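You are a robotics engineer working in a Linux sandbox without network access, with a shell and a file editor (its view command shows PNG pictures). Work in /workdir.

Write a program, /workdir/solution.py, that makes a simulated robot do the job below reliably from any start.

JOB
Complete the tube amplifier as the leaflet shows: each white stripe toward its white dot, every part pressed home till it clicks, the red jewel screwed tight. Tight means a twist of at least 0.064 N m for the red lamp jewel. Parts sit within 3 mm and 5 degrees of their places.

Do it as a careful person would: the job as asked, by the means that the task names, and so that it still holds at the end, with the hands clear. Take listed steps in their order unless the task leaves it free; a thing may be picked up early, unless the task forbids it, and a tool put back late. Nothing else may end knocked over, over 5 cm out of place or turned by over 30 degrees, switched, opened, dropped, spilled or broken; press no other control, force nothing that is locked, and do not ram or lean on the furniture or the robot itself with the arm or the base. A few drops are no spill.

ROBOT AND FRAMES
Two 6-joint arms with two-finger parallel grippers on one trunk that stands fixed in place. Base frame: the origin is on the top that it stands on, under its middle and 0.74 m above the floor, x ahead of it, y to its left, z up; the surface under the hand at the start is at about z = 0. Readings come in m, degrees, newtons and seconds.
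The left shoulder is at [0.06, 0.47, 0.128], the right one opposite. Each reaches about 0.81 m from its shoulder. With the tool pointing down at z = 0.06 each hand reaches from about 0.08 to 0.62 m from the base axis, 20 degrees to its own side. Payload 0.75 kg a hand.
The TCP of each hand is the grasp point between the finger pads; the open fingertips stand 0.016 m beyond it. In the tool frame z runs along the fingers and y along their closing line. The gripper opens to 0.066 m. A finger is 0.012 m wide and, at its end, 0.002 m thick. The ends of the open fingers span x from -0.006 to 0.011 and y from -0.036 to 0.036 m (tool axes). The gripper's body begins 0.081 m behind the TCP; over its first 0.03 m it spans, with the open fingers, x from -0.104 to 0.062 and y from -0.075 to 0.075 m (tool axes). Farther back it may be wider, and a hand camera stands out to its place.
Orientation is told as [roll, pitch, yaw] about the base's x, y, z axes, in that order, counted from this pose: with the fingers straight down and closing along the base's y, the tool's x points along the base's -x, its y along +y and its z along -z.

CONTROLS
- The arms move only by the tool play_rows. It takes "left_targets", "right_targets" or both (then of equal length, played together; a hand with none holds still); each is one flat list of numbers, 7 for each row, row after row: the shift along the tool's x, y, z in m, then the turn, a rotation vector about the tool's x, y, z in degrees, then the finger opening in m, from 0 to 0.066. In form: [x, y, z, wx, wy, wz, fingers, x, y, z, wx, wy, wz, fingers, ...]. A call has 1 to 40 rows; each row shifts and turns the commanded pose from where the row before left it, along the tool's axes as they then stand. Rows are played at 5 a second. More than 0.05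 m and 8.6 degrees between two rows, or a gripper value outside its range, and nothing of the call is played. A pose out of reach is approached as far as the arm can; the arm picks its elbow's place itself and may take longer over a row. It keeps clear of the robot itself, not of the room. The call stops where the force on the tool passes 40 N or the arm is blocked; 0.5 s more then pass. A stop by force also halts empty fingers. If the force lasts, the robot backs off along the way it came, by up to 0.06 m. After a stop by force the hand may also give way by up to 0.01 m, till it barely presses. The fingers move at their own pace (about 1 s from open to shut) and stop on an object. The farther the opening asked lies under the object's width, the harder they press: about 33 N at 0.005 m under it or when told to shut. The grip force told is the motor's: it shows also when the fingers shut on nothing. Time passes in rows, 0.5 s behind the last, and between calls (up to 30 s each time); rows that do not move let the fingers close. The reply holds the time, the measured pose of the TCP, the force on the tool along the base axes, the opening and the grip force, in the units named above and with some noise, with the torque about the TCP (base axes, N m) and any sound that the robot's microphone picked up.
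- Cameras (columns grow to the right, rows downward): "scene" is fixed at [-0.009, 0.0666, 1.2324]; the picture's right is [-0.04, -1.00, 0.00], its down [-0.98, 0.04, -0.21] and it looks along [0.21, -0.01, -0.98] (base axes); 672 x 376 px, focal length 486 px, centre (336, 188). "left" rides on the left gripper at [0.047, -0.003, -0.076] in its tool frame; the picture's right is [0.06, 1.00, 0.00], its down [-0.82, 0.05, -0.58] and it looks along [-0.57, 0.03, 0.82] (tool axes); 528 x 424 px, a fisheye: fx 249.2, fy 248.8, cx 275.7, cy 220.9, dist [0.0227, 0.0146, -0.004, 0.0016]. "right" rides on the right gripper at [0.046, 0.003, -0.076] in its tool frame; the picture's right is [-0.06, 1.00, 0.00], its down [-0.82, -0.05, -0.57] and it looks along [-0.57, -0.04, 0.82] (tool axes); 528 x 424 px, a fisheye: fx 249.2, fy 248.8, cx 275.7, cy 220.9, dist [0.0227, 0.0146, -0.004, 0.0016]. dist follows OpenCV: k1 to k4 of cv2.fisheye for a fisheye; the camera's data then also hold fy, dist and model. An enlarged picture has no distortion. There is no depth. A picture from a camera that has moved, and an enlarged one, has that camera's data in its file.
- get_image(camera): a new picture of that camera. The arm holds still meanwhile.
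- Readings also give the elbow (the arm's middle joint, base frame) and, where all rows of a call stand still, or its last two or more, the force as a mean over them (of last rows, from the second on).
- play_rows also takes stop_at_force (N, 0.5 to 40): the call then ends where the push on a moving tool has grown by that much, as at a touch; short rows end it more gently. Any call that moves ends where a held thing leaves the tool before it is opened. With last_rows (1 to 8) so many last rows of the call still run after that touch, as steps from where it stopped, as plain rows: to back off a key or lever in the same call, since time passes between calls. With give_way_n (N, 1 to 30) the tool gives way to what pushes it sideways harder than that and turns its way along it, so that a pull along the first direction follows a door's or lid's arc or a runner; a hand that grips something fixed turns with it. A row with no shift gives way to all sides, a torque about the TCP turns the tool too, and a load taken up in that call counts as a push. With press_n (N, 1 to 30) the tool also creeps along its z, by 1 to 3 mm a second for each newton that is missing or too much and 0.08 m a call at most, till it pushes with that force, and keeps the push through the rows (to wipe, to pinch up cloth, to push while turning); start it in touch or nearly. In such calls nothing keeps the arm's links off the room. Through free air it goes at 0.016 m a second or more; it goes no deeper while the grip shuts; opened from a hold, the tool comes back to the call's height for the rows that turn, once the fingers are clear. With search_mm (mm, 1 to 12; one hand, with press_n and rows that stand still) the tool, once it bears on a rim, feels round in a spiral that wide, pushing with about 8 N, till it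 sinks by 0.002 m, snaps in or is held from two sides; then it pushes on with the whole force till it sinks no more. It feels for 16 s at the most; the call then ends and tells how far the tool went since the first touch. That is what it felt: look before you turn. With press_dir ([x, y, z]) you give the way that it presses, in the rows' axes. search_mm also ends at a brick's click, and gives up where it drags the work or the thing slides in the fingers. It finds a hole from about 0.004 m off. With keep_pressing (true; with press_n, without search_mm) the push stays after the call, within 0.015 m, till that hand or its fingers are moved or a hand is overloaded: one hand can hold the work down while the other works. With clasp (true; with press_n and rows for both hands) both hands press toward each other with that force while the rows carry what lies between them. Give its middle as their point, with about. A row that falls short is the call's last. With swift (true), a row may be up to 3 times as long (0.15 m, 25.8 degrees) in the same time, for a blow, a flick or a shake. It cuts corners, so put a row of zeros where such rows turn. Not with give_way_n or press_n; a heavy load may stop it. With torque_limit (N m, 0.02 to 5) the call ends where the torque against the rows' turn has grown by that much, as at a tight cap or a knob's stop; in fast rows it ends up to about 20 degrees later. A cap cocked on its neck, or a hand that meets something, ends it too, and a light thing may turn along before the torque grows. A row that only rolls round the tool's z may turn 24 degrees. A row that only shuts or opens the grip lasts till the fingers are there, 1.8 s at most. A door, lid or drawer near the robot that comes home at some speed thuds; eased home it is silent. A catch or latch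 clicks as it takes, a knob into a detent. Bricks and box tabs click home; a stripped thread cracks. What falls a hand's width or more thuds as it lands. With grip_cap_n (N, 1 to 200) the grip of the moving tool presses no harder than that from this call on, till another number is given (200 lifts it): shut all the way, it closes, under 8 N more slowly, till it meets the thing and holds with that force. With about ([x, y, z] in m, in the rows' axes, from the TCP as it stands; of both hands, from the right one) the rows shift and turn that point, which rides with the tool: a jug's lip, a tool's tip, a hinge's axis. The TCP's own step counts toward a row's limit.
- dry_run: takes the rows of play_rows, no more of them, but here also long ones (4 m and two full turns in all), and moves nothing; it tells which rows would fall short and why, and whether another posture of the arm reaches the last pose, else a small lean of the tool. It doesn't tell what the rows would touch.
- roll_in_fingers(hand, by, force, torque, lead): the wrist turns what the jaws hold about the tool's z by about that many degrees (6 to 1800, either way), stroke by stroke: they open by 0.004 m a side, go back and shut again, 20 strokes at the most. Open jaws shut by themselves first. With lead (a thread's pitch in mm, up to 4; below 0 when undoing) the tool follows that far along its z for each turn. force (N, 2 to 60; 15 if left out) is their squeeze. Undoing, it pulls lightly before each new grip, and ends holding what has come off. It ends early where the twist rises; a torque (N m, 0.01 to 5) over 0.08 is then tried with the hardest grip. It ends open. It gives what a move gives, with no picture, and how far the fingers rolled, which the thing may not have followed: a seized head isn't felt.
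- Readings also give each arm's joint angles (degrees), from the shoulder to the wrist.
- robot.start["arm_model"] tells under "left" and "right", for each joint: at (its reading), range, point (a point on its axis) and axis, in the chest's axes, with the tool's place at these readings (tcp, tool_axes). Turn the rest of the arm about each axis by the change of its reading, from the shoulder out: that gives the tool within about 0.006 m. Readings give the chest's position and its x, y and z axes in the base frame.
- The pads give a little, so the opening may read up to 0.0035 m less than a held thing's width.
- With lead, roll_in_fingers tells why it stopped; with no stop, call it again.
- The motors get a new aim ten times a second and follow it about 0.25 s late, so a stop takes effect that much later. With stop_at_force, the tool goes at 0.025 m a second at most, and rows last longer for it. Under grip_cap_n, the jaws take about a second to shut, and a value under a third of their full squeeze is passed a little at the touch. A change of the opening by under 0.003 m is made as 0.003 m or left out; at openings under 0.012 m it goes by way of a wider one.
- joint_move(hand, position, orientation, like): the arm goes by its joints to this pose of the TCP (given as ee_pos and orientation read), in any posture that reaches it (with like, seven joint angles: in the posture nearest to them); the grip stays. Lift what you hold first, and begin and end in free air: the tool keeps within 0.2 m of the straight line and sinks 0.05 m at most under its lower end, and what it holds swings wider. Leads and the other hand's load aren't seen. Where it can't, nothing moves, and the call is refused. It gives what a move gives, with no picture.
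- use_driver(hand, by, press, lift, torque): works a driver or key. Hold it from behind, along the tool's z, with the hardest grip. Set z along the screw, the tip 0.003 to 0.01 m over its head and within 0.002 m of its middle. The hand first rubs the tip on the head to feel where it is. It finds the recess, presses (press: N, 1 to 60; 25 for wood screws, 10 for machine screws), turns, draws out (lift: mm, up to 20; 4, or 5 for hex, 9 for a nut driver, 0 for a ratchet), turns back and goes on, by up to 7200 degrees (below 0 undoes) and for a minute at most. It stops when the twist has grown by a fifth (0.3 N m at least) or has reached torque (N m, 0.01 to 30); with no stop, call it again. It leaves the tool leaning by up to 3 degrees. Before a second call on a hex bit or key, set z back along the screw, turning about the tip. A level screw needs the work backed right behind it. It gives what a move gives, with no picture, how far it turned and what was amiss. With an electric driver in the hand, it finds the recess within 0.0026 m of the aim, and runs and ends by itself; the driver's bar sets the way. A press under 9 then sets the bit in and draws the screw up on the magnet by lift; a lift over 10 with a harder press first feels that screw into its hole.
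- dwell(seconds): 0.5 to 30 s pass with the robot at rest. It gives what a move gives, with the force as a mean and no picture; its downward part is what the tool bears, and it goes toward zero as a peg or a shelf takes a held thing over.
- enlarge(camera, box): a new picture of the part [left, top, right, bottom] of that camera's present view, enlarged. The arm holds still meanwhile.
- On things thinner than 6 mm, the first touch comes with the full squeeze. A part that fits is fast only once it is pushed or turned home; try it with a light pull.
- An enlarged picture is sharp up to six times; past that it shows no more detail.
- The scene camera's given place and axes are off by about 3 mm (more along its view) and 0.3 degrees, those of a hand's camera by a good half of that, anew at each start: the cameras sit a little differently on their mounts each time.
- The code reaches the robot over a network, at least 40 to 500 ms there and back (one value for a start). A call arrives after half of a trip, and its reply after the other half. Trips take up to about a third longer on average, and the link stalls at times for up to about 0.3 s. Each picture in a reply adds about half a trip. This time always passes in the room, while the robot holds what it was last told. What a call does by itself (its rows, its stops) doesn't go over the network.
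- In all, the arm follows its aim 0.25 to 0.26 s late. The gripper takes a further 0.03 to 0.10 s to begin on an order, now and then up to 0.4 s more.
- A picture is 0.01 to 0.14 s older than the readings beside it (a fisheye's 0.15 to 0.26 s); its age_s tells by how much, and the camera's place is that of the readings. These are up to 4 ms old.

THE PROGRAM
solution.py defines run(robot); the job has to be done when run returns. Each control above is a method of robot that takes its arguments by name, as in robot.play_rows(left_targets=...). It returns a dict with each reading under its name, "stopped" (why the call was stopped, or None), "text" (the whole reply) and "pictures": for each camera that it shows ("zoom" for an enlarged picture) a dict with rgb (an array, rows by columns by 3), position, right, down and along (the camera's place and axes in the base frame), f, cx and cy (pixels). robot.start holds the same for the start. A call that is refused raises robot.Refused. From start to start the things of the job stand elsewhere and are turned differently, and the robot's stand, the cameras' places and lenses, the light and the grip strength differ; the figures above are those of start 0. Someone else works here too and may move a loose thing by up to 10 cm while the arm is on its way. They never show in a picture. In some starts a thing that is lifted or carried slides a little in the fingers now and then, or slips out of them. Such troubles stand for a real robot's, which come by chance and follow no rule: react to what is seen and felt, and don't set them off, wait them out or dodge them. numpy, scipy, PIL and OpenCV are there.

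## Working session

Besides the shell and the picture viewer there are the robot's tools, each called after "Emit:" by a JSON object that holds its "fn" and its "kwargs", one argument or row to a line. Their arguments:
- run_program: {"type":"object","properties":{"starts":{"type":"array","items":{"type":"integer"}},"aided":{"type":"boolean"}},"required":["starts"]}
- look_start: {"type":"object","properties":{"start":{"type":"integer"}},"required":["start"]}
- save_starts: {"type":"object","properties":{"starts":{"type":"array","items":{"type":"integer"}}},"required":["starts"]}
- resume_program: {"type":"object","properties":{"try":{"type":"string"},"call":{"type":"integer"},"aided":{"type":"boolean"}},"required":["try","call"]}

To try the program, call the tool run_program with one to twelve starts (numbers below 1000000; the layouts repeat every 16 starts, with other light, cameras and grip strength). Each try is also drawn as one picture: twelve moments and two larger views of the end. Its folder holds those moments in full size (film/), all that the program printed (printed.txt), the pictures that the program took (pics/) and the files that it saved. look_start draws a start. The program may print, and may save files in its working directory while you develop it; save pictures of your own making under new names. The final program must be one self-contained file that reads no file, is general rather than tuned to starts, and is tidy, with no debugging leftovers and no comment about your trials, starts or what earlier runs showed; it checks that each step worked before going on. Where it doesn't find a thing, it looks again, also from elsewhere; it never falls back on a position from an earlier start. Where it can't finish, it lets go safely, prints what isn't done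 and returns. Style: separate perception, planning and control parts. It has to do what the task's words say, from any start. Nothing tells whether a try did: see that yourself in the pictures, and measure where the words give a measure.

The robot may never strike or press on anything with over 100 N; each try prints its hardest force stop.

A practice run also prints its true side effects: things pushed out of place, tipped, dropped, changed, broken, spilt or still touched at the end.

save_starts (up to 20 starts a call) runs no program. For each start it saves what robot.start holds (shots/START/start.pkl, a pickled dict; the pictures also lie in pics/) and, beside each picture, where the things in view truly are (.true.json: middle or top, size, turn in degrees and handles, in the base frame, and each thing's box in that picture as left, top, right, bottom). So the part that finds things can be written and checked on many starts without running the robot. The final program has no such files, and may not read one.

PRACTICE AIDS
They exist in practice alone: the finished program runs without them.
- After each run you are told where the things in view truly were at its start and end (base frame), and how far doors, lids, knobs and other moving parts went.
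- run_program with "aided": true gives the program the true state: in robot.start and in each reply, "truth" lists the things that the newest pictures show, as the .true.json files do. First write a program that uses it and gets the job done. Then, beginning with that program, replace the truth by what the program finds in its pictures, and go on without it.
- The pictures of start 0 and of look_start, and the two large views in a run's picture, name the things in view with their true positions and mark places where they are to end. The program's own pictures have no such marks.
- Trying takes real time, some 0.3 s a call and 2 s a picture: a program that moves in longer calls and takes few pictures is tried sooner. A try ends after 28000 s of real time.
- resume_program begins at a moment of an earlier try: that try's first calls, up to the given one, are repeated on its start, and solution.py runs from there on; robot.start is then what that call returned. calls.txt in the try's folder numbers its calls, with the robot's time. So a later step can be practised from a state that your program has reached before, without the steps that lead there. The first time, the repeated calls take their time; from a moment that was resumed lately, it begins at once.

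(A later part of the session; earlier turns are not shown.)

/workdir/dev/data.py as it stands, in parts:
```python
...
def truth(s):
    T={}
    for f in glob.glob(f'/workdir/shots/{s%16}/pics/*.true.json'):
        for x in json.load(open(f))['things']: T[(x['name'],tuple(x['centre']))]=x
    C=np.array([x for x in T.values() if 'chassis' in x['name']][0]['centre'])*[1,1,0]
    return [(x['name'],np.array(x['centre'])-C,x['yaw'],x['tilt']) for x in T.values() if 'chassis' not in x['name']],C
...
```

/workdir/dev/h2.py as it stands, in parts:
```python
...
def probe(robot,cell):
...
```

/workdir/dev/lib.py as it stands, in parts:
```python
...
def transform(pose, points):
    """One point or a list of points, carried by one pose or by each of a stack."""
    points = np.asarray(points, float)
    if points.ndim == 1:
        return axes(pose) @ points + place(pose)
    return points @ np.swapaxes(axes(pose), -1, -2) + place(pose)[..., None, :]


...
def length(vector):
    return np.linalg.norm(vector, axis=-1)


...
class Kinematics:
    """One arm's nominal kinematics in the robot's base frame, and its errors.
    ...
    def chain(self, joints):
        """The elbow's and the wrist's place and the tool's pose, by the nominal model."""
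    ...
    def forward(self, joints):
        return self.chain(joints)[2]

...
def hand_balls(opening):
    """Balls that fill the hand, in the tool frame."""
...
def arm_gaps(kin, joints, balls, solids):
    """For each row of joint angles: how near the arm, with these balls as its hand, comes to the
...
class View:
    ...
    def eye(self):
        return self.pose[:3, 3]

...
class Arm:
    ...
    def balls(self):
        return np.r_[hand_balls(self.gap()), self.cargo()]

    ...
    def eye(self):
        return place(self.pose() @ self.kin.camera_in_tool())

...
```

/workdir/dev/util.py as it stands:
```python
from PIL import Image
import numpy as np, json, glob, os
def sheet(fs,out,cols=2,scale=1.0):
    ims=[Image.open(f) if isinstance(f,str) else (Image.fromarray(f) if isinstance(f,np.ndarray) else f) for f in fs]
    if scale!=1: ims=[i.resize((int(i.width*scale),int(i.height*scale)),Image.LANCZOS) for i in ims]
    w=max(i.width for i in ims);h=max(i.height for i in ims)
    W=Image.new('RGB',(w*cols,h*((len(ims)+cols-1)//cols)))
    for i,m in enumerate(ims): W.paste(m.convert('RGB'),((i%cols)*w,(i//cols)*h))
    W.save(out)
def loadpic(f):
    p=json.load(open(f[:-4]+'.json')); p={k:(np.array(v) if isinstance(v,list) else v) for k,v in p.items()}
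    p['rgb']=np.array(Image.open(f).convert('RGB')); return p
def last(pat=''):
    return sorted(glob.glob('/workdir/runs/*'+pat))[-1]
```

View /workdir/runs/017_start11/film.png

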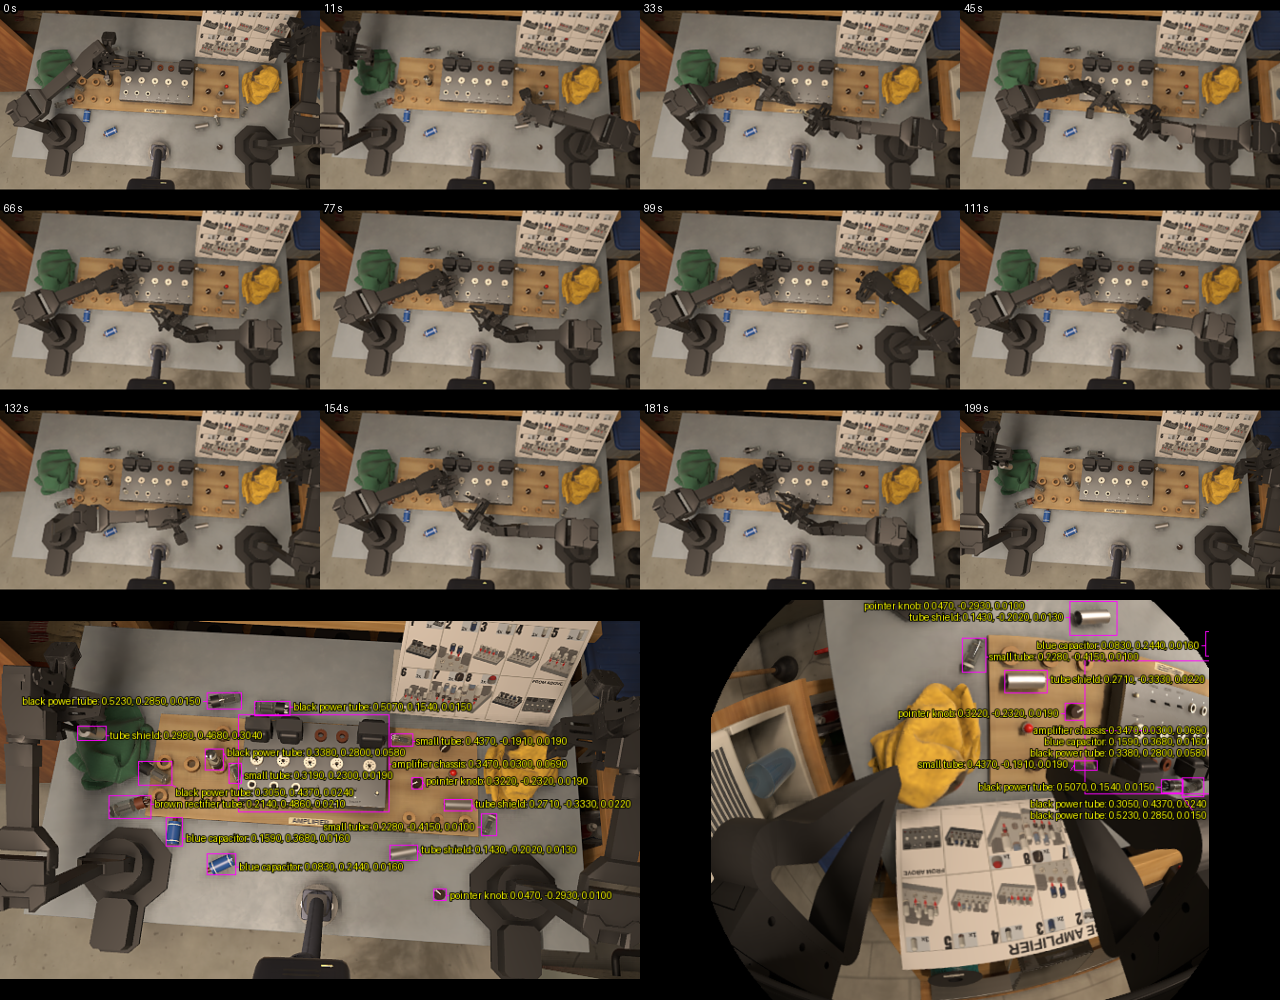

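```bash
cd /workdir; sed -n '/#107/,$p' runs/017_start11/log.txt | cut -c1-200 | grep -v dwel | head -30; python3 -c "
import cv2,glob,numpy as np
f=sorted(glob.glob('runs/017_start11/ov/*.jpg'))[-5:]+sorted(glob.glob('runs/017_start6/ov/*.jpg'))
print(f)
im=[cv2.imread(x) for x in f]
im=[np.pad(i,((0,0),(0,600-i.shape[1]),(0,0))) for i in im]
im+=[im[0]*0]*(-len(im)%3)
cv2.imwrite('pics/a.png',np.vstack([np.hstack(im[i:i+3]) for i in range(0,len(im),3)]))"
```

```text
    #107 t161.4 l play1 p[-72.9 147.8 111.9] F[-0.9, 2.2, -1.8] T[-0.05, -0.05, 0.01] gap 25.0/32 
REGRASP_FOR@107 t161 
LINE_UP@107 t161 
    #108 t163.0 l play4 p[-72.7 146.2 181.5] F[-0.2, -1.4, -2.9] T[0.01, -0.01, 0.03] gap 25.0/33 heard: pop
    #109 t163.8 l play1 p[-71.6 146.2 182.1] F[3.2, -4.3, 0.9] T[0.03, 0.07, 0.0] gap 25.0/33 
    #110 t164.7 l play1 p[-74.5 148.5 178.9] F[-1.2, 0.4, 0.6] T[-0.02, -0.06, 0.01] gap 25.0/33 
    #111 t167.1 r play8 p[-125.0 64.7 160.8] F[0.4, -2.0, 0.7] T[-0.08, -0.02, 0.0] gap 66.1/0 
  measure_held@115 tube shield r=[[-0. score [0.74 0.71] moved [0.3 0.6 -1.2] turn [3.2 -4.4 0.1] grip [4.8 -0.1 23.6] axis [-5.2 1.3] known 0 stripes [] cpu 0.7
LOWER@115 t170 home [-71.5 148.4 112.4] tilt 5.4 q[  54.    2.   97.   -2.   82. -104.]
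LOWER home [-71.5 148.4 112.4]
    #116 t171.7 l play2 p[-70.6 147.3 172.4] F[-0.8, 0.5, 0.6] T[-0.01, -0.02, 0.04] gap 25.0/33 
    #117 t172.6 l play1 p[-69.9 147.9 171.4] F[3.4, -3.8, 0.2] T[-0.01, -0.01, -0.01] gap 25.0/33 
    #118 t173.4 l play1 p[-72.9 148.5 171.4] F[-1.9, 4.4, -2.4] T[0.0, -0.05, 0.03] gap 25.0/33 
    #119 t174.3 l play1 p[-70.9 147.5 171.7] F[2.6, -2.9, 0.4] T[-0.01, 0.07, 0.02] gap 25.0/33 
    #120 t175.2 l play1 p[-72.6 150.1 172.1] F[0.4, -0.8, 0.0] T[-0.04, 0.0, -0.01] gap 25.0/33 
    #121 t177.8 l play10 p[-71.6 148.4 113.7] F[1.0, -0.7, 2.1] T[0.06, 0.04, 0.03] gap 25.0/32 
height 1.2670419029592872
PRESS@121 t178 
    #122 t178.9 l play2 p[-71.6 148.6 111.6] F[0.1, -1.4, 7.8] T[-0.02, 0.06, -0.02] gap 25.0/33 
    #123 t180.0 l play2 p[-71.7 148.7 111.5] F[-0.4, 0.1, 10.8] T[-0.1, 0.0, -0.03] gap 25.0/33 
    #124 t181.0 l play2 p[-71.7 148.8 111.5] F[0.8, -1.8, 13.4] T[0.0, 0.02, -0.01] gap 25.0/33 
    #125 t182.1 l play2 p[-71.7 148.7 111.4] F[0.5, 0.1, 17.0] T[0.11, 0.06, 0.0] gap 24.8/34 
    #126 t183.2 l play2 p[-71.6 148.7 111.3] F[0.1, 0.0, 17.6] T[0.02, 0.07, -0.01] gap 24.8/33 
    #127 t184.2 l play2 p[-71.6 148.7 111.3] F[0.9, -0.5, 18.8] T[0.02, -0.04, 0.04] gap 24.8/33 
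    #128 t185.1 l play1 p[-71.7 148.6 111.5] F[-1.5, 1.1, 1.6] T[0.01, 0.03, -0.02] gap 24.8/33 
    #129 t189.9 l play20 p[-48.9 438.4 323.7] F[0.8, -0.8, -1.5] T[-0.02, -0.03, -0.05] gap 24.8/33 
    #130 t198.5 r play39 p[-49.2 -489.4 327.9] F[0.1, 0.3, -2.9] T[-0.02, -0.05, 0.03] gap 66.1/0 
['runs/017_start11/ov/0058.jpg', 'runs/017_start11/ov/0063.jpg', 'runs/017_start11/ov/0078.jpg', 'runs/017_start11/ov/0094.jpg', 'runs/017_start11/ov/0115.jpg', 'runs/017_start6/ov/0008.jpg', 'runs/017_start6/ov/0022.jpg', 'runs/017_start6/ov/0035.jpg', 'runs/017_start6/ov/0039.jpg']
```

View /workdir/pics/a.png

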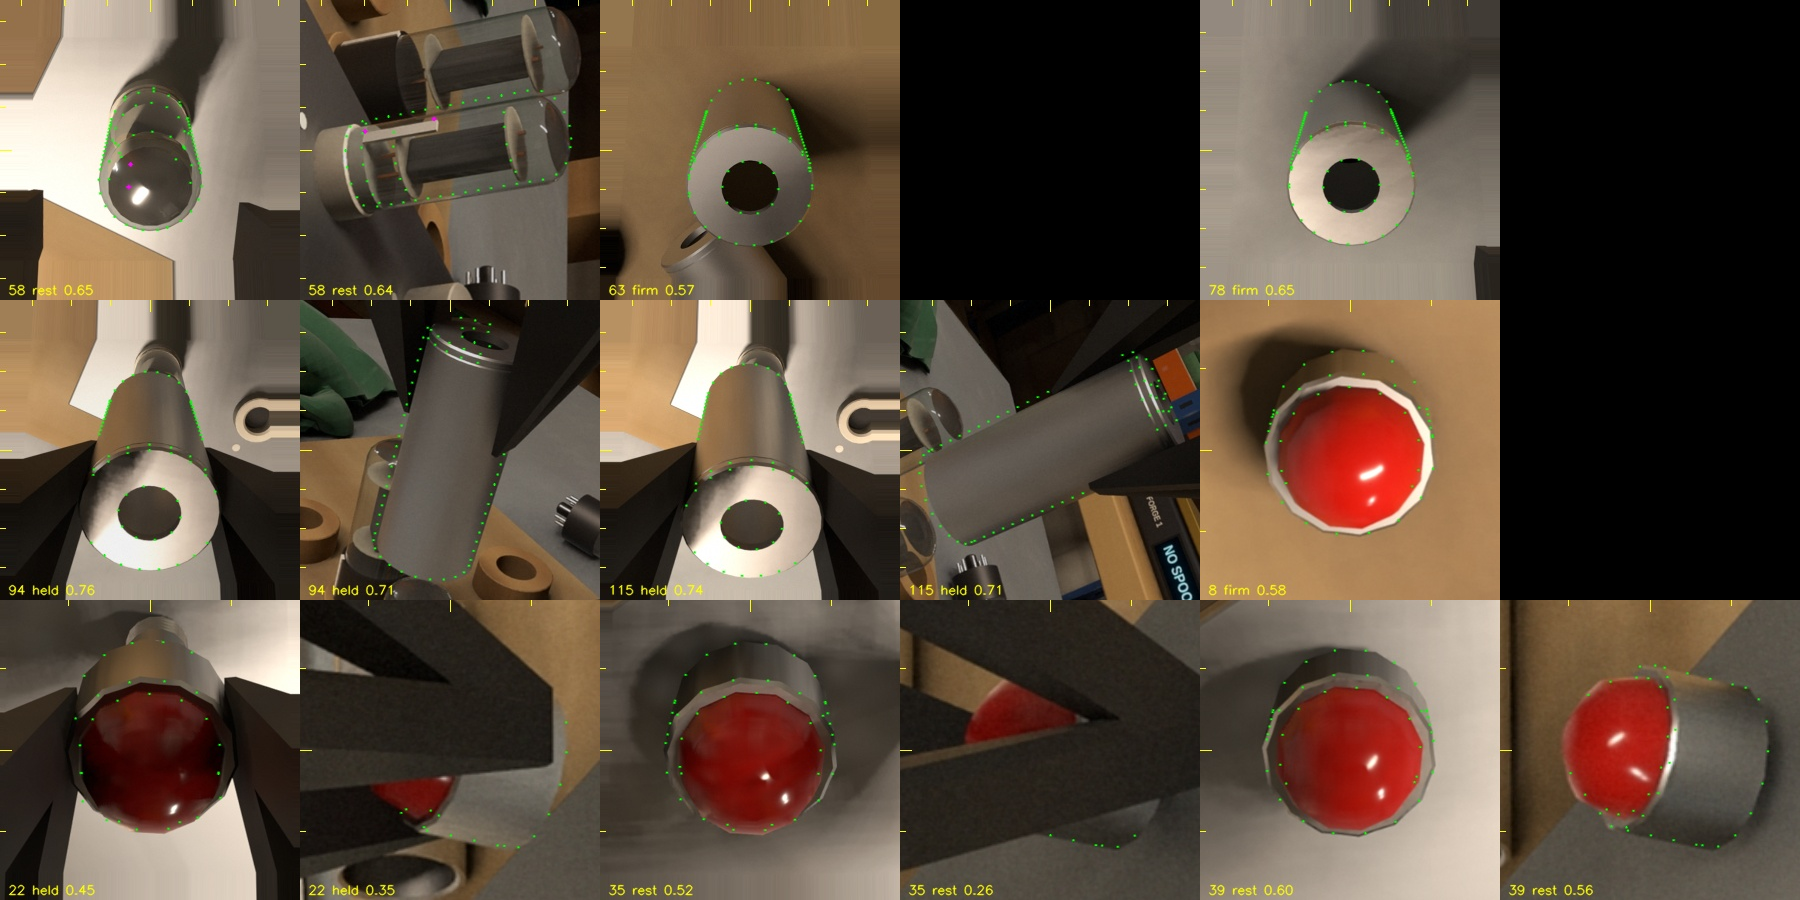

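```bash
cd /workdir; sed -n '/^LINE_UP/,$p' runs/017_start6/log.txt | cut -c1-260 | grep -v dwel; echo; grep -v dwel runs/017_start2/log.txt | grep -v "^    #" | cut -c1-250;  sed -n '/^LOWER/,$p' runs/017_start2/log.txt | cut -c1-200 | head -14
```

```text
LINE_UP@14 t20 
    #15 t21.5 r play7 p[-73.1 -152.5 99.2] F[1.8, 0.2, 1.0] T[0.0, 0.01, 0.06] gap 19.2/33 
    #16 t22.3 r play1 p[-72.3 -154.5 98.1] F[-2.3, -4.4, -1.6] T[0.05, -0.07, 0.1] gap 19.2/33 
    #17 t23.1 r play1 p[-71.6 -154.4 98.5] F[0.8, 0.5, -1.7] T[-0.05, 0.04, 0.05] gap 19.2/33 
    #18 t31.9 l play40 p[-196.4 -17.4 167.1] F[0.9, -0.9, 1.6] T[-0.02, 0.0, 0.07] gap 65.9/0 
  measure_held@22 red jewel r=[[-1. score [0.45 0.35] moved [-0.4 0.2 0.7] turn [-0.2 0.1 0.0] grip [3.0 0.5 6.9] axis [-0.2 -0.1] known 0 stripes [] cpu 0.8
SCREW_ON@22 t34 
home [-71.0 -154.2 75.5]
    #23 t35.9 r play2 p[-70.7 -154.1 91.6] F[0.8, -0.6, 0.8] T[-0.03, 0.06, 0.03] gap 19.2/33 
    #24 t36.7 r play1 p[-71.5 -155.5 89.1] F[-3.0, -4.2, -0.3] T[0.03, 0.01, -0.05] gap 19.2/33 
    #25 t37.5 r play1 p[-70.5 -152.9 88.7] F[-2.0, -4.1, 0.2] T[-0.09, -0.05, -0.06] gap 19.2/33 
    #26 t38.2 r play1 p[-68.8 -154.0 89.2] F[2.4, 4.8, 0.4] T[-0.06, -0.02, 0.02] gap 19.2/33 
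    #27 t39.0 r play1 p[-70.3 -155.8 89.5] F[3.9, 4.4, -0.9] T[0.05, -0.05, -0.07] gap 19.2/33 
    #28 t39.8 r play1 p[-69.8 -153.9 89.5] F[-0.5, -0.6, 0.4] T[-0.02, 0.07, 0.04] gap 19.2/33 
    #29 t40.5 r play1 p[-71.7 -154.1 89.3] F[-0.1, -1.8, 0.2] T[0.07, 0.0, -0.02] gap 19.2/33 
    #30 t41.9 r play4 p[-70.9 -153.7 78.9] F[-0.9, 1.7, 1.5] T[-0.03, 0.07, 0.0] gap 19.2/33 
    #31 t42.9 r play2 p[-71.0 -153.9 77.9] F[-1.8, -1.1, 5.5] T[-0.04, 0.06, 0.02] gap 19.2/33 
    #32 t61.7 r roll p[-69.5 -155.1 79.0] F[0.5, 1.8, -0.2] T[-0.01, 0.03, -0.04] gap 51.5/0 fingers rolled: 21.0 | strokes: 2 | stopped: the twist at the wrist rose to the torque asked for
  measure_at_rest@35 red jewel r=0.563 score [0.52 0.26] moved [0.3 -0.2 0.4] turn [0.3 0.1 -0.0] at [-71.7 -156.8 60.8] axis [-0.2 -0.5] roll 0.0 known 0 stripes [] cpu 0.2
    #36 t64.7 r play5 p[-70.3 -155.9 128.0] F[0.8, 0.9, -3.1] T[0.04, 0.04, -0.04] gap 33.4/0 
  measure_at_rest@39 red jewel r=0.678 score [0.6  0.56] moved [-0.2 -0.1 -0.3] turn [-0.4 -0.0 -0.0] at [-71.9 -157.0 60.5] axis [-0.2 -0.1] roll 0.0 known 0 stripes [] cpu 0.2
    #40 t74.7 l play40 p[-46.1 440.2 322.9] F[-1.3, -0.1, -2.5] T[0.02, -0.09, -0.02] gap 65.9/0 
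    #41 t75.4 r join p[-69.7 -153.8 132.6] F[0.3, 0.5, -0.6] T[-0.05, -0.04, -0.02] gap 33.4/0 
    #42 t78.2 r play11 p[-41.4 -499.9 325.9] F[0.0, -0.1, -1.6] T[0.07, -0.08, 0.08] gap 33.4/0 

FILL@4 t7 3 black power tube
TAKE@4 t7 
  confirm@8 black power tube r=False score [0.28] moved [0.0 0.0 0.0] turn [0.0 0.0 0.0] at [-11.7 245.7 11.9] axis [0.2 0.2] roll 180.0 known 0 stripes ['0:0.00'] cpu 0.1
!! take@8 Lost: the black power tube is not where it was seen
SURVEY@8 t12 (array([[-0.1516,  0.1059],
       [ 0.1284,  0.3859]]),)
TAKE@59 t77 
  confirm@62 black power tube r=True score [0.4] moved [-0.5 0.2 -0.2] turn [0.1 0.5 0.0] at [-12.4 246.1 11.0] axis [-0.0 0.0] roll -180.0 known 0 stripes ['0:0.00'] cpu 0.1
CLOSE_ON@62 t88 left tilt 0 at [-10.1 248.1 90.0] q[ 35.   3. 113.  -3.  66.  72.]
REGRASP_FOR@69 t98 
LINE_UP@69 t98 
  measure_held@77 black power tube r=[[-0. score [0.74 0.67] moved [0.6 0.5 -1.2] turn [-0.3 0.3 -25.1] grip [2.4 -0.1 33.1] axis [-0.5 -0.1] known 1 stripes ['45:0.01', '0:0.61'] cpu 0.4
  measure_held@82 black power tube r=[[-0. score [0.67 0.68] moved [-0.6 -0.9 -0.0] turn [-0.0 0.1 1.4] grip [3.0 0.2 33.0] axis [-0.6 -0.2] known 1 stripes ['88:0.01', '-0:1.16'] cpu 0.3
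LOWER@82 t118 home [-2.8 79.3 136.3] tilt 0.6 q[ 52.  22.  72.  -3.  88. 114.]
LOWER home [-2.8 79.3 136.3]
height 12.002466872009204
!! lower@89 Failed: not in
LOWER@82 t118 home [-2.8 79.3 136.3] tilt 0.6 q[ 52.  22.  72.  -3.  88. 114.]
LOWER home [-2.8 79.3 136.3]
    #83 t120.3 l play2 p[-3.4 78.3 153.6] F[1.2, -1.0, 1.9] T[0.03, 0.06, 0.06] gap 27.4/34 
    #84 t121.3 l play1 p[-3.5 78.4 152.5] F[0.2, -0.6, 1.5] T[0.05, 0.01, 0.01] gap 27.4/33 
    #85 t122.3 l play1 p[-2.0 79.8 151.1] F[0.5, -1.1, 1.5] T[0.04, 0.04, 0.06] gap 27.4/33 
    #86 t123.3 l play1 p[-2.9 81.1 150.4] F[-2.3, 4.7, -1.7] T[-0.05, -0.03, 0.03] gap 27.4/33 
    #87 t124.2 l play1 p[-2.2 78.3 151.4] F[0.5, 1.3, -1.0] T[0.01, 0.04, -0.05] gap 27.4/33 
    #88 t126.0 l play5 p[-2.4 78.0 148.3] F[-0.5, -0.8, 16.4] T[0.12, 0.25, -0.06] gap 27.4/33 
height 12.002466872009204
    #89 t127.4 l play3 p[-4.7 80.7 161.0] F[-3.8, 4.4, -1.8] T[-0.05, -0.04, 0.0] gap 27.4/32 
!! lower@89 Failed: not in
    #90 t130.8 l play13 p[-47.7 439.9 325.5] F[1.7, -0.7, 1.2] T[-0.04, -0.06, 0.04] gap 27.4/33 
    #91 t138.4 r play34 p[-45.7 -497.6 324.3] F[-0.2, 0.4, -2.8] T[-0.04, -0.07, 0.01] gap 66.1/0 
```

```bash
cd /workdir; grep -A7 "^CLOSE_ON" runs/017_start12/log.txt | cut -c1-250 | grep -v "^--" | head -34; cut -c1-230 runs/017_start3/log.txt | sed -n '3,16p'
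```

```text
CLOSE_ON@8 t13 right tilt 0 at [-255.6 -361.6 18.9] q[ 80. -25. 159.  -3.  46. -33.]
    #9 t14.9 r play3 p[-255.1 -361.2 58.9] F[0.3, 1.2, 2.9] T[-0.13, 0.04, -0.07] gap 41.7/0 right hand out of reach, approached as far as the arm can: row 3 (row 3: the arm would meet the robot's body; short by 0.006 m and 1.0 degrees)
    #10 t15.7 r play1 p[-255.2 -361.3 58.8] F[0.4, 2.2, 3.6] T[-0.15, 0.08, -0.07] gap 41.7/0 
    #11 t16.6 r play1 p[-255.2 -361.4 58.7] F[0.6, 1.5, 3.6] T[-0.18, 0.07, -0.08] gap 41.7/0 
    #12 t17.4 r play5 p[-255.2 -361.4 58.6] F[0.4, 2.1, 3.4] T[-0.15, 0.09, -0.1] gap 41.7/0 right hand out of reach, approached as far as the arm can: row 1 (row 1: the arm would meet the robot's body; short by 0.004 m and 1.0 degrees)
    #13 t18.7 r play3 p[-255.0 -360.2 116.6] F[0.3, 0.0, -2.0] T[0.02, 0.05, -0.07] gap 42.1/0 
!! close_on@13 Lost: the fingers did not get round the pointer knob
SURVEY@13 t19 (array([[-0.345 , -0.5044],
CLOSE_ON@41 t61 right tilt 0 at [-254.9 -361.3 18.8] q[ 80. -25. 159.  -3.  46. -24.]
    #42 t62.2 r play3 p[-256.0 -362.7 52.7] F[-1.1, -0.3, 1.8] T[-0.06, 0.04, -0.07] gap 42.1/0 
    #43 t63.1 r play1 p[-254.1 -360.2 54.9] F[-1.0, -0.8, -1.9] T[-0.1, -0.01, -0.02] gap 42.1/0 
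    #44 t64.0 r play1 p[-254.4 -361.7 52.5] F[1.1, -0.4, 0.7] T[0.07, 0.01, 0.03] gap 42.1/0 
    #45 t64.8 r play4 p[-254.5 -361.6 50.0] F[0.6, -0.7, 1.2] T[-0.06, 0.03, 0.02] gap 42.1/0 right hand out of reach, approached as far as the arm can: row 1 (row 1: the arm would meet the robot's body; short by 0.008 m and 0.0 degrees)
    #46 t66.3 r play4 p[-254.7 -360.1 109.6] F[1.2, 0.0, -2.5] T[0.06, 0.05, 0.05] gap 42.1/0 
!! close_on@46 Lost: the fingers did not get round the pointer knob
SURVEY@46 t66 (array([[-0.345 , -0.5043],
CLOSE_ON@74 t108 right tilt 0 at [-255.1 -360.8 17.6] q[ 80. -25. 159.  -3.  45. -24.]
    #75 t109.7 r play3 p[-255.6 -360.7 50.8] F[-1.4, 0.3, 2.2] T[-0.04, 0.03, -0.08] gap 42.1/0 
    #76 t110.6 r play1 p[-254.9 -360.7 54.3] F[1.0, 0.0, -2.2] T[0.09, 0.03, 0.04] gap 42.1/0 
    #77 t111.6 r play1 p[-256.1 -360.0 50.9] F[-1.2, -0.1, 1.9] T[-0.09, 0.01, -0.08] gap 42.1/0 
    #78 t112.4 r play4 p[-255.7 -360.2 49.1] F[-0.7, -0.4, 1.8] T[-0.06, 0.01, -0.05] gap 42.1/0 right hand out of reach, approached as far as the arm can: row 1 (row 1: the arm would meet the robot's body; short by 0.007 m and 0.0 degrees)
    #79 t114.0 r play4 p[-254.6 -358.9 107.6] F[2.2, -1.1, -2.6] T[0.05, 0.0, 0.02] gap 42.1/0 
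!! close_on@79 Lost: the fingers did not get round the pointer knob
SURVEY@79 t114 (array([[-0.345 , -0.5038],
CLOSE_ON@107 t156 right tilt 0 at [-255.1 -361.2 18.8] q[ 80. -25. 159.  -3.  46. -24.]
    #108 t157.6 r play3 p[-255.6 -363.0 52.6] F[0.2, 0.7, 2.0] T[-0.04, 0.08, 0.0] gap 42.1/0 
    #109 t158.4 r play1 p[-255.5 -359.9 55.1] F[0.0, -0.4, -2.4] T[-0.03, 0.01, 0.05] gap 42.1/0 
    #110 t159.3 r play1 p[-255.2 -363.3 53.1] F[1.0, -1.7, 0.3] T[0.05, -0.02, 0.02] gap 42.1/0 
    #111 t160.2 r play4 p[-254.7 -362.4 50.2] F[0.2, -0.3, 2.1] T[-0.05, 0.04, -0.02] gap 42.1/0 right hand out of reach, approached as far as the arm can: row 1 (row 1: the arm would meet the robot's body; short by 0.007 m and 0.0 degrees)
    #112 t161.6 r play4 p[-253.0 -360.5 108.5] F[0.4, -0.5, -2.2] T[0.1, -0.03, -0.03] gap 42.1/0 
!! close_on@112 Lost: the fingers did not get round the pointer knob
SURVEY@112 t162 (array([[-0.345 , -0.5042],
    #3 t5.0 r join p[-34.7 -208.6 286.4] F[-1.3, -0.6, 0.3] T[0.06, -0.01, 0.02] gap 66.0/0 
    #4 t6.8 r play5 p[-46.6 -399.9 324.9] F[4.3, 0.7, 2.4] T[-0.04, -0.03, -0.05] gap 66.0/0 
0.02 0 -150 n 36 mine 19 right hand would fall short: row 26, 27, 28, 29, 30, 31, 32, 33, 34, 35, 36 (row 26: the arm would meet the robot's body; short by 0.007 m and 0.0 degrees; no clear posture reaches the last pose from here)
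0.02 0 -120 n 36 mine 25 right hand would fall short: row 24, 25, 26, 27, 28, 29, 30, 31, 32, 33, 34, 35, 36 (row 24: the arm would meet the robot's body; short by 0.007 m and 0.0 degrees; no clear posture reaches the last pose fr
0.02 0 -90 n 36 mine 26 right hand would fall short: row 23, 24, 25, 26, 27, 28, 29, 30, 31, 32, 33, 34, 35, 36 (row 23: the arm would meet the robot's body; short by 0.006 m and 0.0 degrees; no clear posture reaches the last pose
0.02 0 -60 n 36 mine 25 right hand would fall short: row 23, 24, 25, 26, 27, 28, 29, 30, 31, 32, 33, 34, 35, 36 (row 23: the arm would meet the robot's body; short by 0.007 m and 0.0 degrees; no clear posture reaches the last pose
0.02 0 -30 n 36 mine 29 right hand would fall short: row 24, 25, 26, 27, 28, 29, 30, 31, 32, 33, 34, 35, 36 (row 24: the arm would meet the robot's body; short by 0.004 m and 0.0 degrees; no clear posture reaches the last pose fro
0.02 0 0 n 36 mine 28 right hand would fall short: row 29, 30, 31, 32, 33, 34, 35, 36 (row 29: the arm would meet the robot's body; short by 0.004 m and 0.0 degrees; no clear posture reaches the last pose from here)
0.02 0 30 n 36 mine 29 right hand would fall short: row 26, 27, 28, 29, 30, 31, 32, 33, 34, 35, 36 (row 26: the arm would meet the robot's body; short by 0.008 m and 0.0 degrees; no clear posture reaches the last pose from here)
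0.02 0 60 n 36 mine 25 right hand would fall short: row 23, 24, 25, 26, 27, 28, 29, 30, 31, 32, 33, 34, 35, 36 (row 23: the arm would meet the robot's body; short by 0.003 m and 0.0 degrees; no clear posture reaches the last pose 
0.02 0 90 n 36 mine 26 right hand would fall short: row 23, 24, 25, 26, 27, 28, 29, 30, 31, 32, 33, 34, 35, 36 (row 23: the arm would meet the robot's body; short by 0.006 m and 0.0 degrees; no clear posture reaches the last pose 
0.02 0 120 n 36 mine 25 right hand would fall short: row 1, 2, 3, 4, 5, 6, 7, 8, 9, 10, 11, 12, 13, 14, 15, 16, 17, 18, 19, 20, 21, 22, 23, 24, 25, 26, 27, 28, 29, 30, 31, 32, 33, 34, 35, 36 (row 1: joint 6 at its end (1 is at the
0.02 0 150 n 36 mine 19 right hand would fall short: row 1, 2, 3, 4, 5, 6, 7, 8, 9, 10, 11, 12, 13, 14, 15, 16, 17, 18, 19, 20, 21, 22, 23, 24, 25, 26, 27, 28, 29, 30, 31, 32, 33, 34, 35, 36 (row 1: joint 6 at its end (1 is at the
0.06 0 -150 n 36 mine 19 right hand would fall short: row 28, 29, 30, 31, 32, 33, 34, 35, 36 (row 28: the arm would meet the robot's body; short by 0.006 m and 0.0 degrees; no clear posture reaches the last pose from here)
```

```bash
cd /workdir/dev; cat > t32.py <<'EOF'
from data import *
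import re
P=pickle.load(open('/workdir/runs/017_start3/probe.pkl','rb'))
kin=Kinematics('right',np.array([.06,-.47,.128]),np.eye(4),(0,0))
Q=[];L=[]
for z,tilt,yaw,q,t in P:
    m=re.search(r'\(row (\d+): the arm would meet',t)
    if m and int(m.group(1))>1: Q.append(q[int(m.group(1))-1]); L.append((z,tilt,yaw))
    else: print(z,tilt,yaw,len(q),t[-110:] if 'joint 6' not in t else 'j6')
Q=np.array(Q); _,_,T=kin.chain(Q); balls=hand_balls(0.042)
H=transform(T,balls[:,:3])-kin.shoulder*[1,1,0]
r=length(H[...,:2])-balls[:,3]; zz=H[...,2]
g=arm_gaps(kin,Q,balls,[])
for l,rr,z_,q,gg in zip(L,r,zz,Q,g):
    print(l,'tcp r %.0f'%(1e3*length((kin.forward(q)[:3,3]-kin.shoulder)[:2])),'min r by z:',[int(1e3*rr[(z_>a)&(z_<=b)].min()) if ((z_>a)&(z_<=b)).any() else '-' for a,b in ((0,.03),(.03,.06),(.06,.09),(.09,.12),(.12,.15),(.15,.18),(.18,.21),(.21,.3))],'self %.0f'%(gg*1e3),q.round()[1:5])
print(sorted(round(float(length((t[1]+truth(s)[1]-np.array([.06,.47*np.sign((t[1]+truth(s)[1])[1]),0]))[:2])),3) for s in range(16) for t in truth(s)[0])[:14])
EOF
python3 t32.py
```

```text
0.02 0 120 36 j6
0.02 0 150 36 j6
0.06 0 120 36 j6
0.06 0 150 36 j6
0.02 -25 120 30 j6
0.02 -25 150 30 j6
0.02 25 120 36 j6
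0.02 25 150 36 j6
(0.02, 0, -150) tcp r 148 min r by z: [130, 120, 109, 45, 45, 45, 96, 96] self 8 [-25. 158.   2.  47.]
(0.02, 0, -120) tcp r 158 min r by z: [130, 120, 110, 77, 77, 106, 106, 106] self 30 [-23. 156.   2.  47.]
(0.02, 0, -90) tcp r 163 min r by z: [133, 124, 117, 85, 85, 120, 119, 119] self 30 [-22. 155.   2.  46.]
(0.02, 0, -60) tcp r 163 min r by z: [133, 124, 114, 82, 82, 111, 111, 111] self 30 [-22. 155.   2.  46.]
(0.02, 0, -30) tcp r 158 min r by z: [135, 128, 118, 99, 99, 106, 106, 106] self 30 [-23. 156.   2.  47.]
(0.02, 0, 0) tcp r 133 min r by z: [123, 118, 111, 67, 94, 90, 90, 89] self 30 [-29. 160.   2.  49.]
(0.02, 0, 30) tcp r 148 min r by z: [126, 119, 109, 89, 90, 96, 96, 96] self 30 [-25. 158.   2.  47.]
(0.02, 0, 60) tcp r 163 min r by z: [133, 124, 115, 82, 82, 111, 111, 111] self 30 [-22. 155.   2.  46.]
(0.02, 0, 90) tcp r 163 min r by z: [133, 124, 117, 85, 85, 120, 119, 119] self 30 [-22. 155.   2.  46.]
(0.06, 0, -150) tcp r 137 min r by z: ['-', 121, 114, 99, 95, 38, 38, 85] self 6 [-36. 154.   1.  61.]
(0.06, 0, -120) tcp r 147 min r by z: ['-', 122, 113, 99, 96, 66, 95, 95] self 30 [-33. 153.   1.  60.]
(0.06, 0, -90) tcp r 152 min r by z: ['-', 125, 117, 106, 104, 74, 109, 108] self 30 [-32. 152.   1.  59.]
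(0.06, 0, -60) tcp r 152 min r by z: ['-', 124, 117, 104, 101, 71, 100, 100] self 30 [-32. 152.   1.  59.]
(0.06, 0, -30) tcp r 142 min r by z: ['-', 121, 116, 103, 83, 83, 90, 90] self 30 [-34. 154.   1.  61.]
(0.06, 0, 0) tcp r 117 min r by z: ['-', 108, 105, 96, 51, 51, 74, 73] self 16 [-42. 157.   1.  64.]
(0.06, 0, 30) tcp r 137 min r by z: ['-', 117, 112, 98, 78, 78, 85, 85] self 30 [-36. 154.   1.  61.]
(0.06, 0, 60) tcp r 147 min r by z: ['-', 119, 112, 99, 96, 66, 95, 95] self 30 [-33. 153.   1.  60.]
(0.06, 0, 90) tcp r 152 min r by z: ['-', 125, 117, 106, 104, 74, 109, 108] self 30 [-32. 152.   1.  59.]
(0.02, -25, -150) tcp r 248 min r by z: [223, 199, 95, 85, 103, 122, 106, 127] self 30 [-17. 157.   3.  15.]
(0.02, -25, -120) tcp r 203 min r by z: [163, 135, 90, 80, 93, 77, 61, 82] self 30 [-28. 165.   3.  18.]
(0.02, -25, -90) tcp r 213 min r by z: [172, 146, 103, 93, 111, 95, 131, 79] self 30 [-25. 163.   3.  17.]
(0.02, -25, -60) tcp r 213 min r by z: [172, 144, 99, 90, 103, 87, 71, 92] self 30 [-25. 163.   3.  17.]
(0.02, -25, -30) tcp r 183 min r by z: [156, 133, 89, 82, 73, 57, 41, 63] self 30 [-34. 168.   3.  21.]
(0.02, -25, 0) tcp r 193 min r by z: [178, 157, 93, 108, 91, 75, 111, 59] self 30 [-31. 166.   3.  20.]
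(0.02, -25, 30) tcp r 193 min r by z: [166, 144, 99, 92, 83, 67, 51, 73] self 30 [-31. 166.   3.  20.]
(0.02, -25, 60) tcp r 203 min r by z: [162, 134, 90, 80, 93, 77, 61, 82] self 30 [-28. 165.   3.  18.]
(0.02, -25, 90) tcp r 213 min r by z: [172, 146, 103, 93, 111, 95, 131, 79] self 30 [-25. 163.   3.  17.]
(0.02, 25, -150) tcp r 123 min r by z: [106, 108, 111, 114, 81, 65, 84, 167] self 27 [ -8. 149.   1.  65.]
(0.02, 25, -120) tcp r 133 min r by z: [108, 109, 111, 115, 97, 106, 143, 177] self 30 [ -7. 147.   1.  65.]
(0.02, 25, -90) tcp r 138 min r by z: [110, 112, 115, 122, 105, 114, 173, 189] self 30 [ -6. 146.   1.  65.]
(0.02, 25, -60) tcp r 143 min r by z: [114, 117, 120, 125, 107, 116, 171, 187] self 30 [ -5. 145.   1.  65.]
(0.02, 25, -30) tcp r 133 min r by z: [110, 114, 119, 113, 117, 145, 161, 177] self 30 [ -7. 147.   1.  65.]
(0.02, 25, 0) tcp r 113 min r by z: [100, 108, 114, 87, 92, 133, 148, 164] self 30 [-10. 151.   1.  65.]
(0.02, 25, 30) tcp r 123 min r by z: [101, 105, 110, 102, 108, 135, 151, 167] self 30 [ -8. 149.   1.  65.]
(0.02, 25, 60) tcp r 133 min r by z: [105, 107, 110, 115, 97, 106, 161, 177] self 30 [ -7. 147.   1.  65.]
(0.02, 25, 90) tcp r 138 min r by z: [110, 112, 115, 122, 105, 114, 173, 189] self 30 [ -6. 146.   1.  65.]
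[0.132, 0.138, 0.142, 0.147, 0.151, 0.153, 0.154, 0.155, 0.155, 0.156, 0.156, 0.158, 0.159, 0.161]
```

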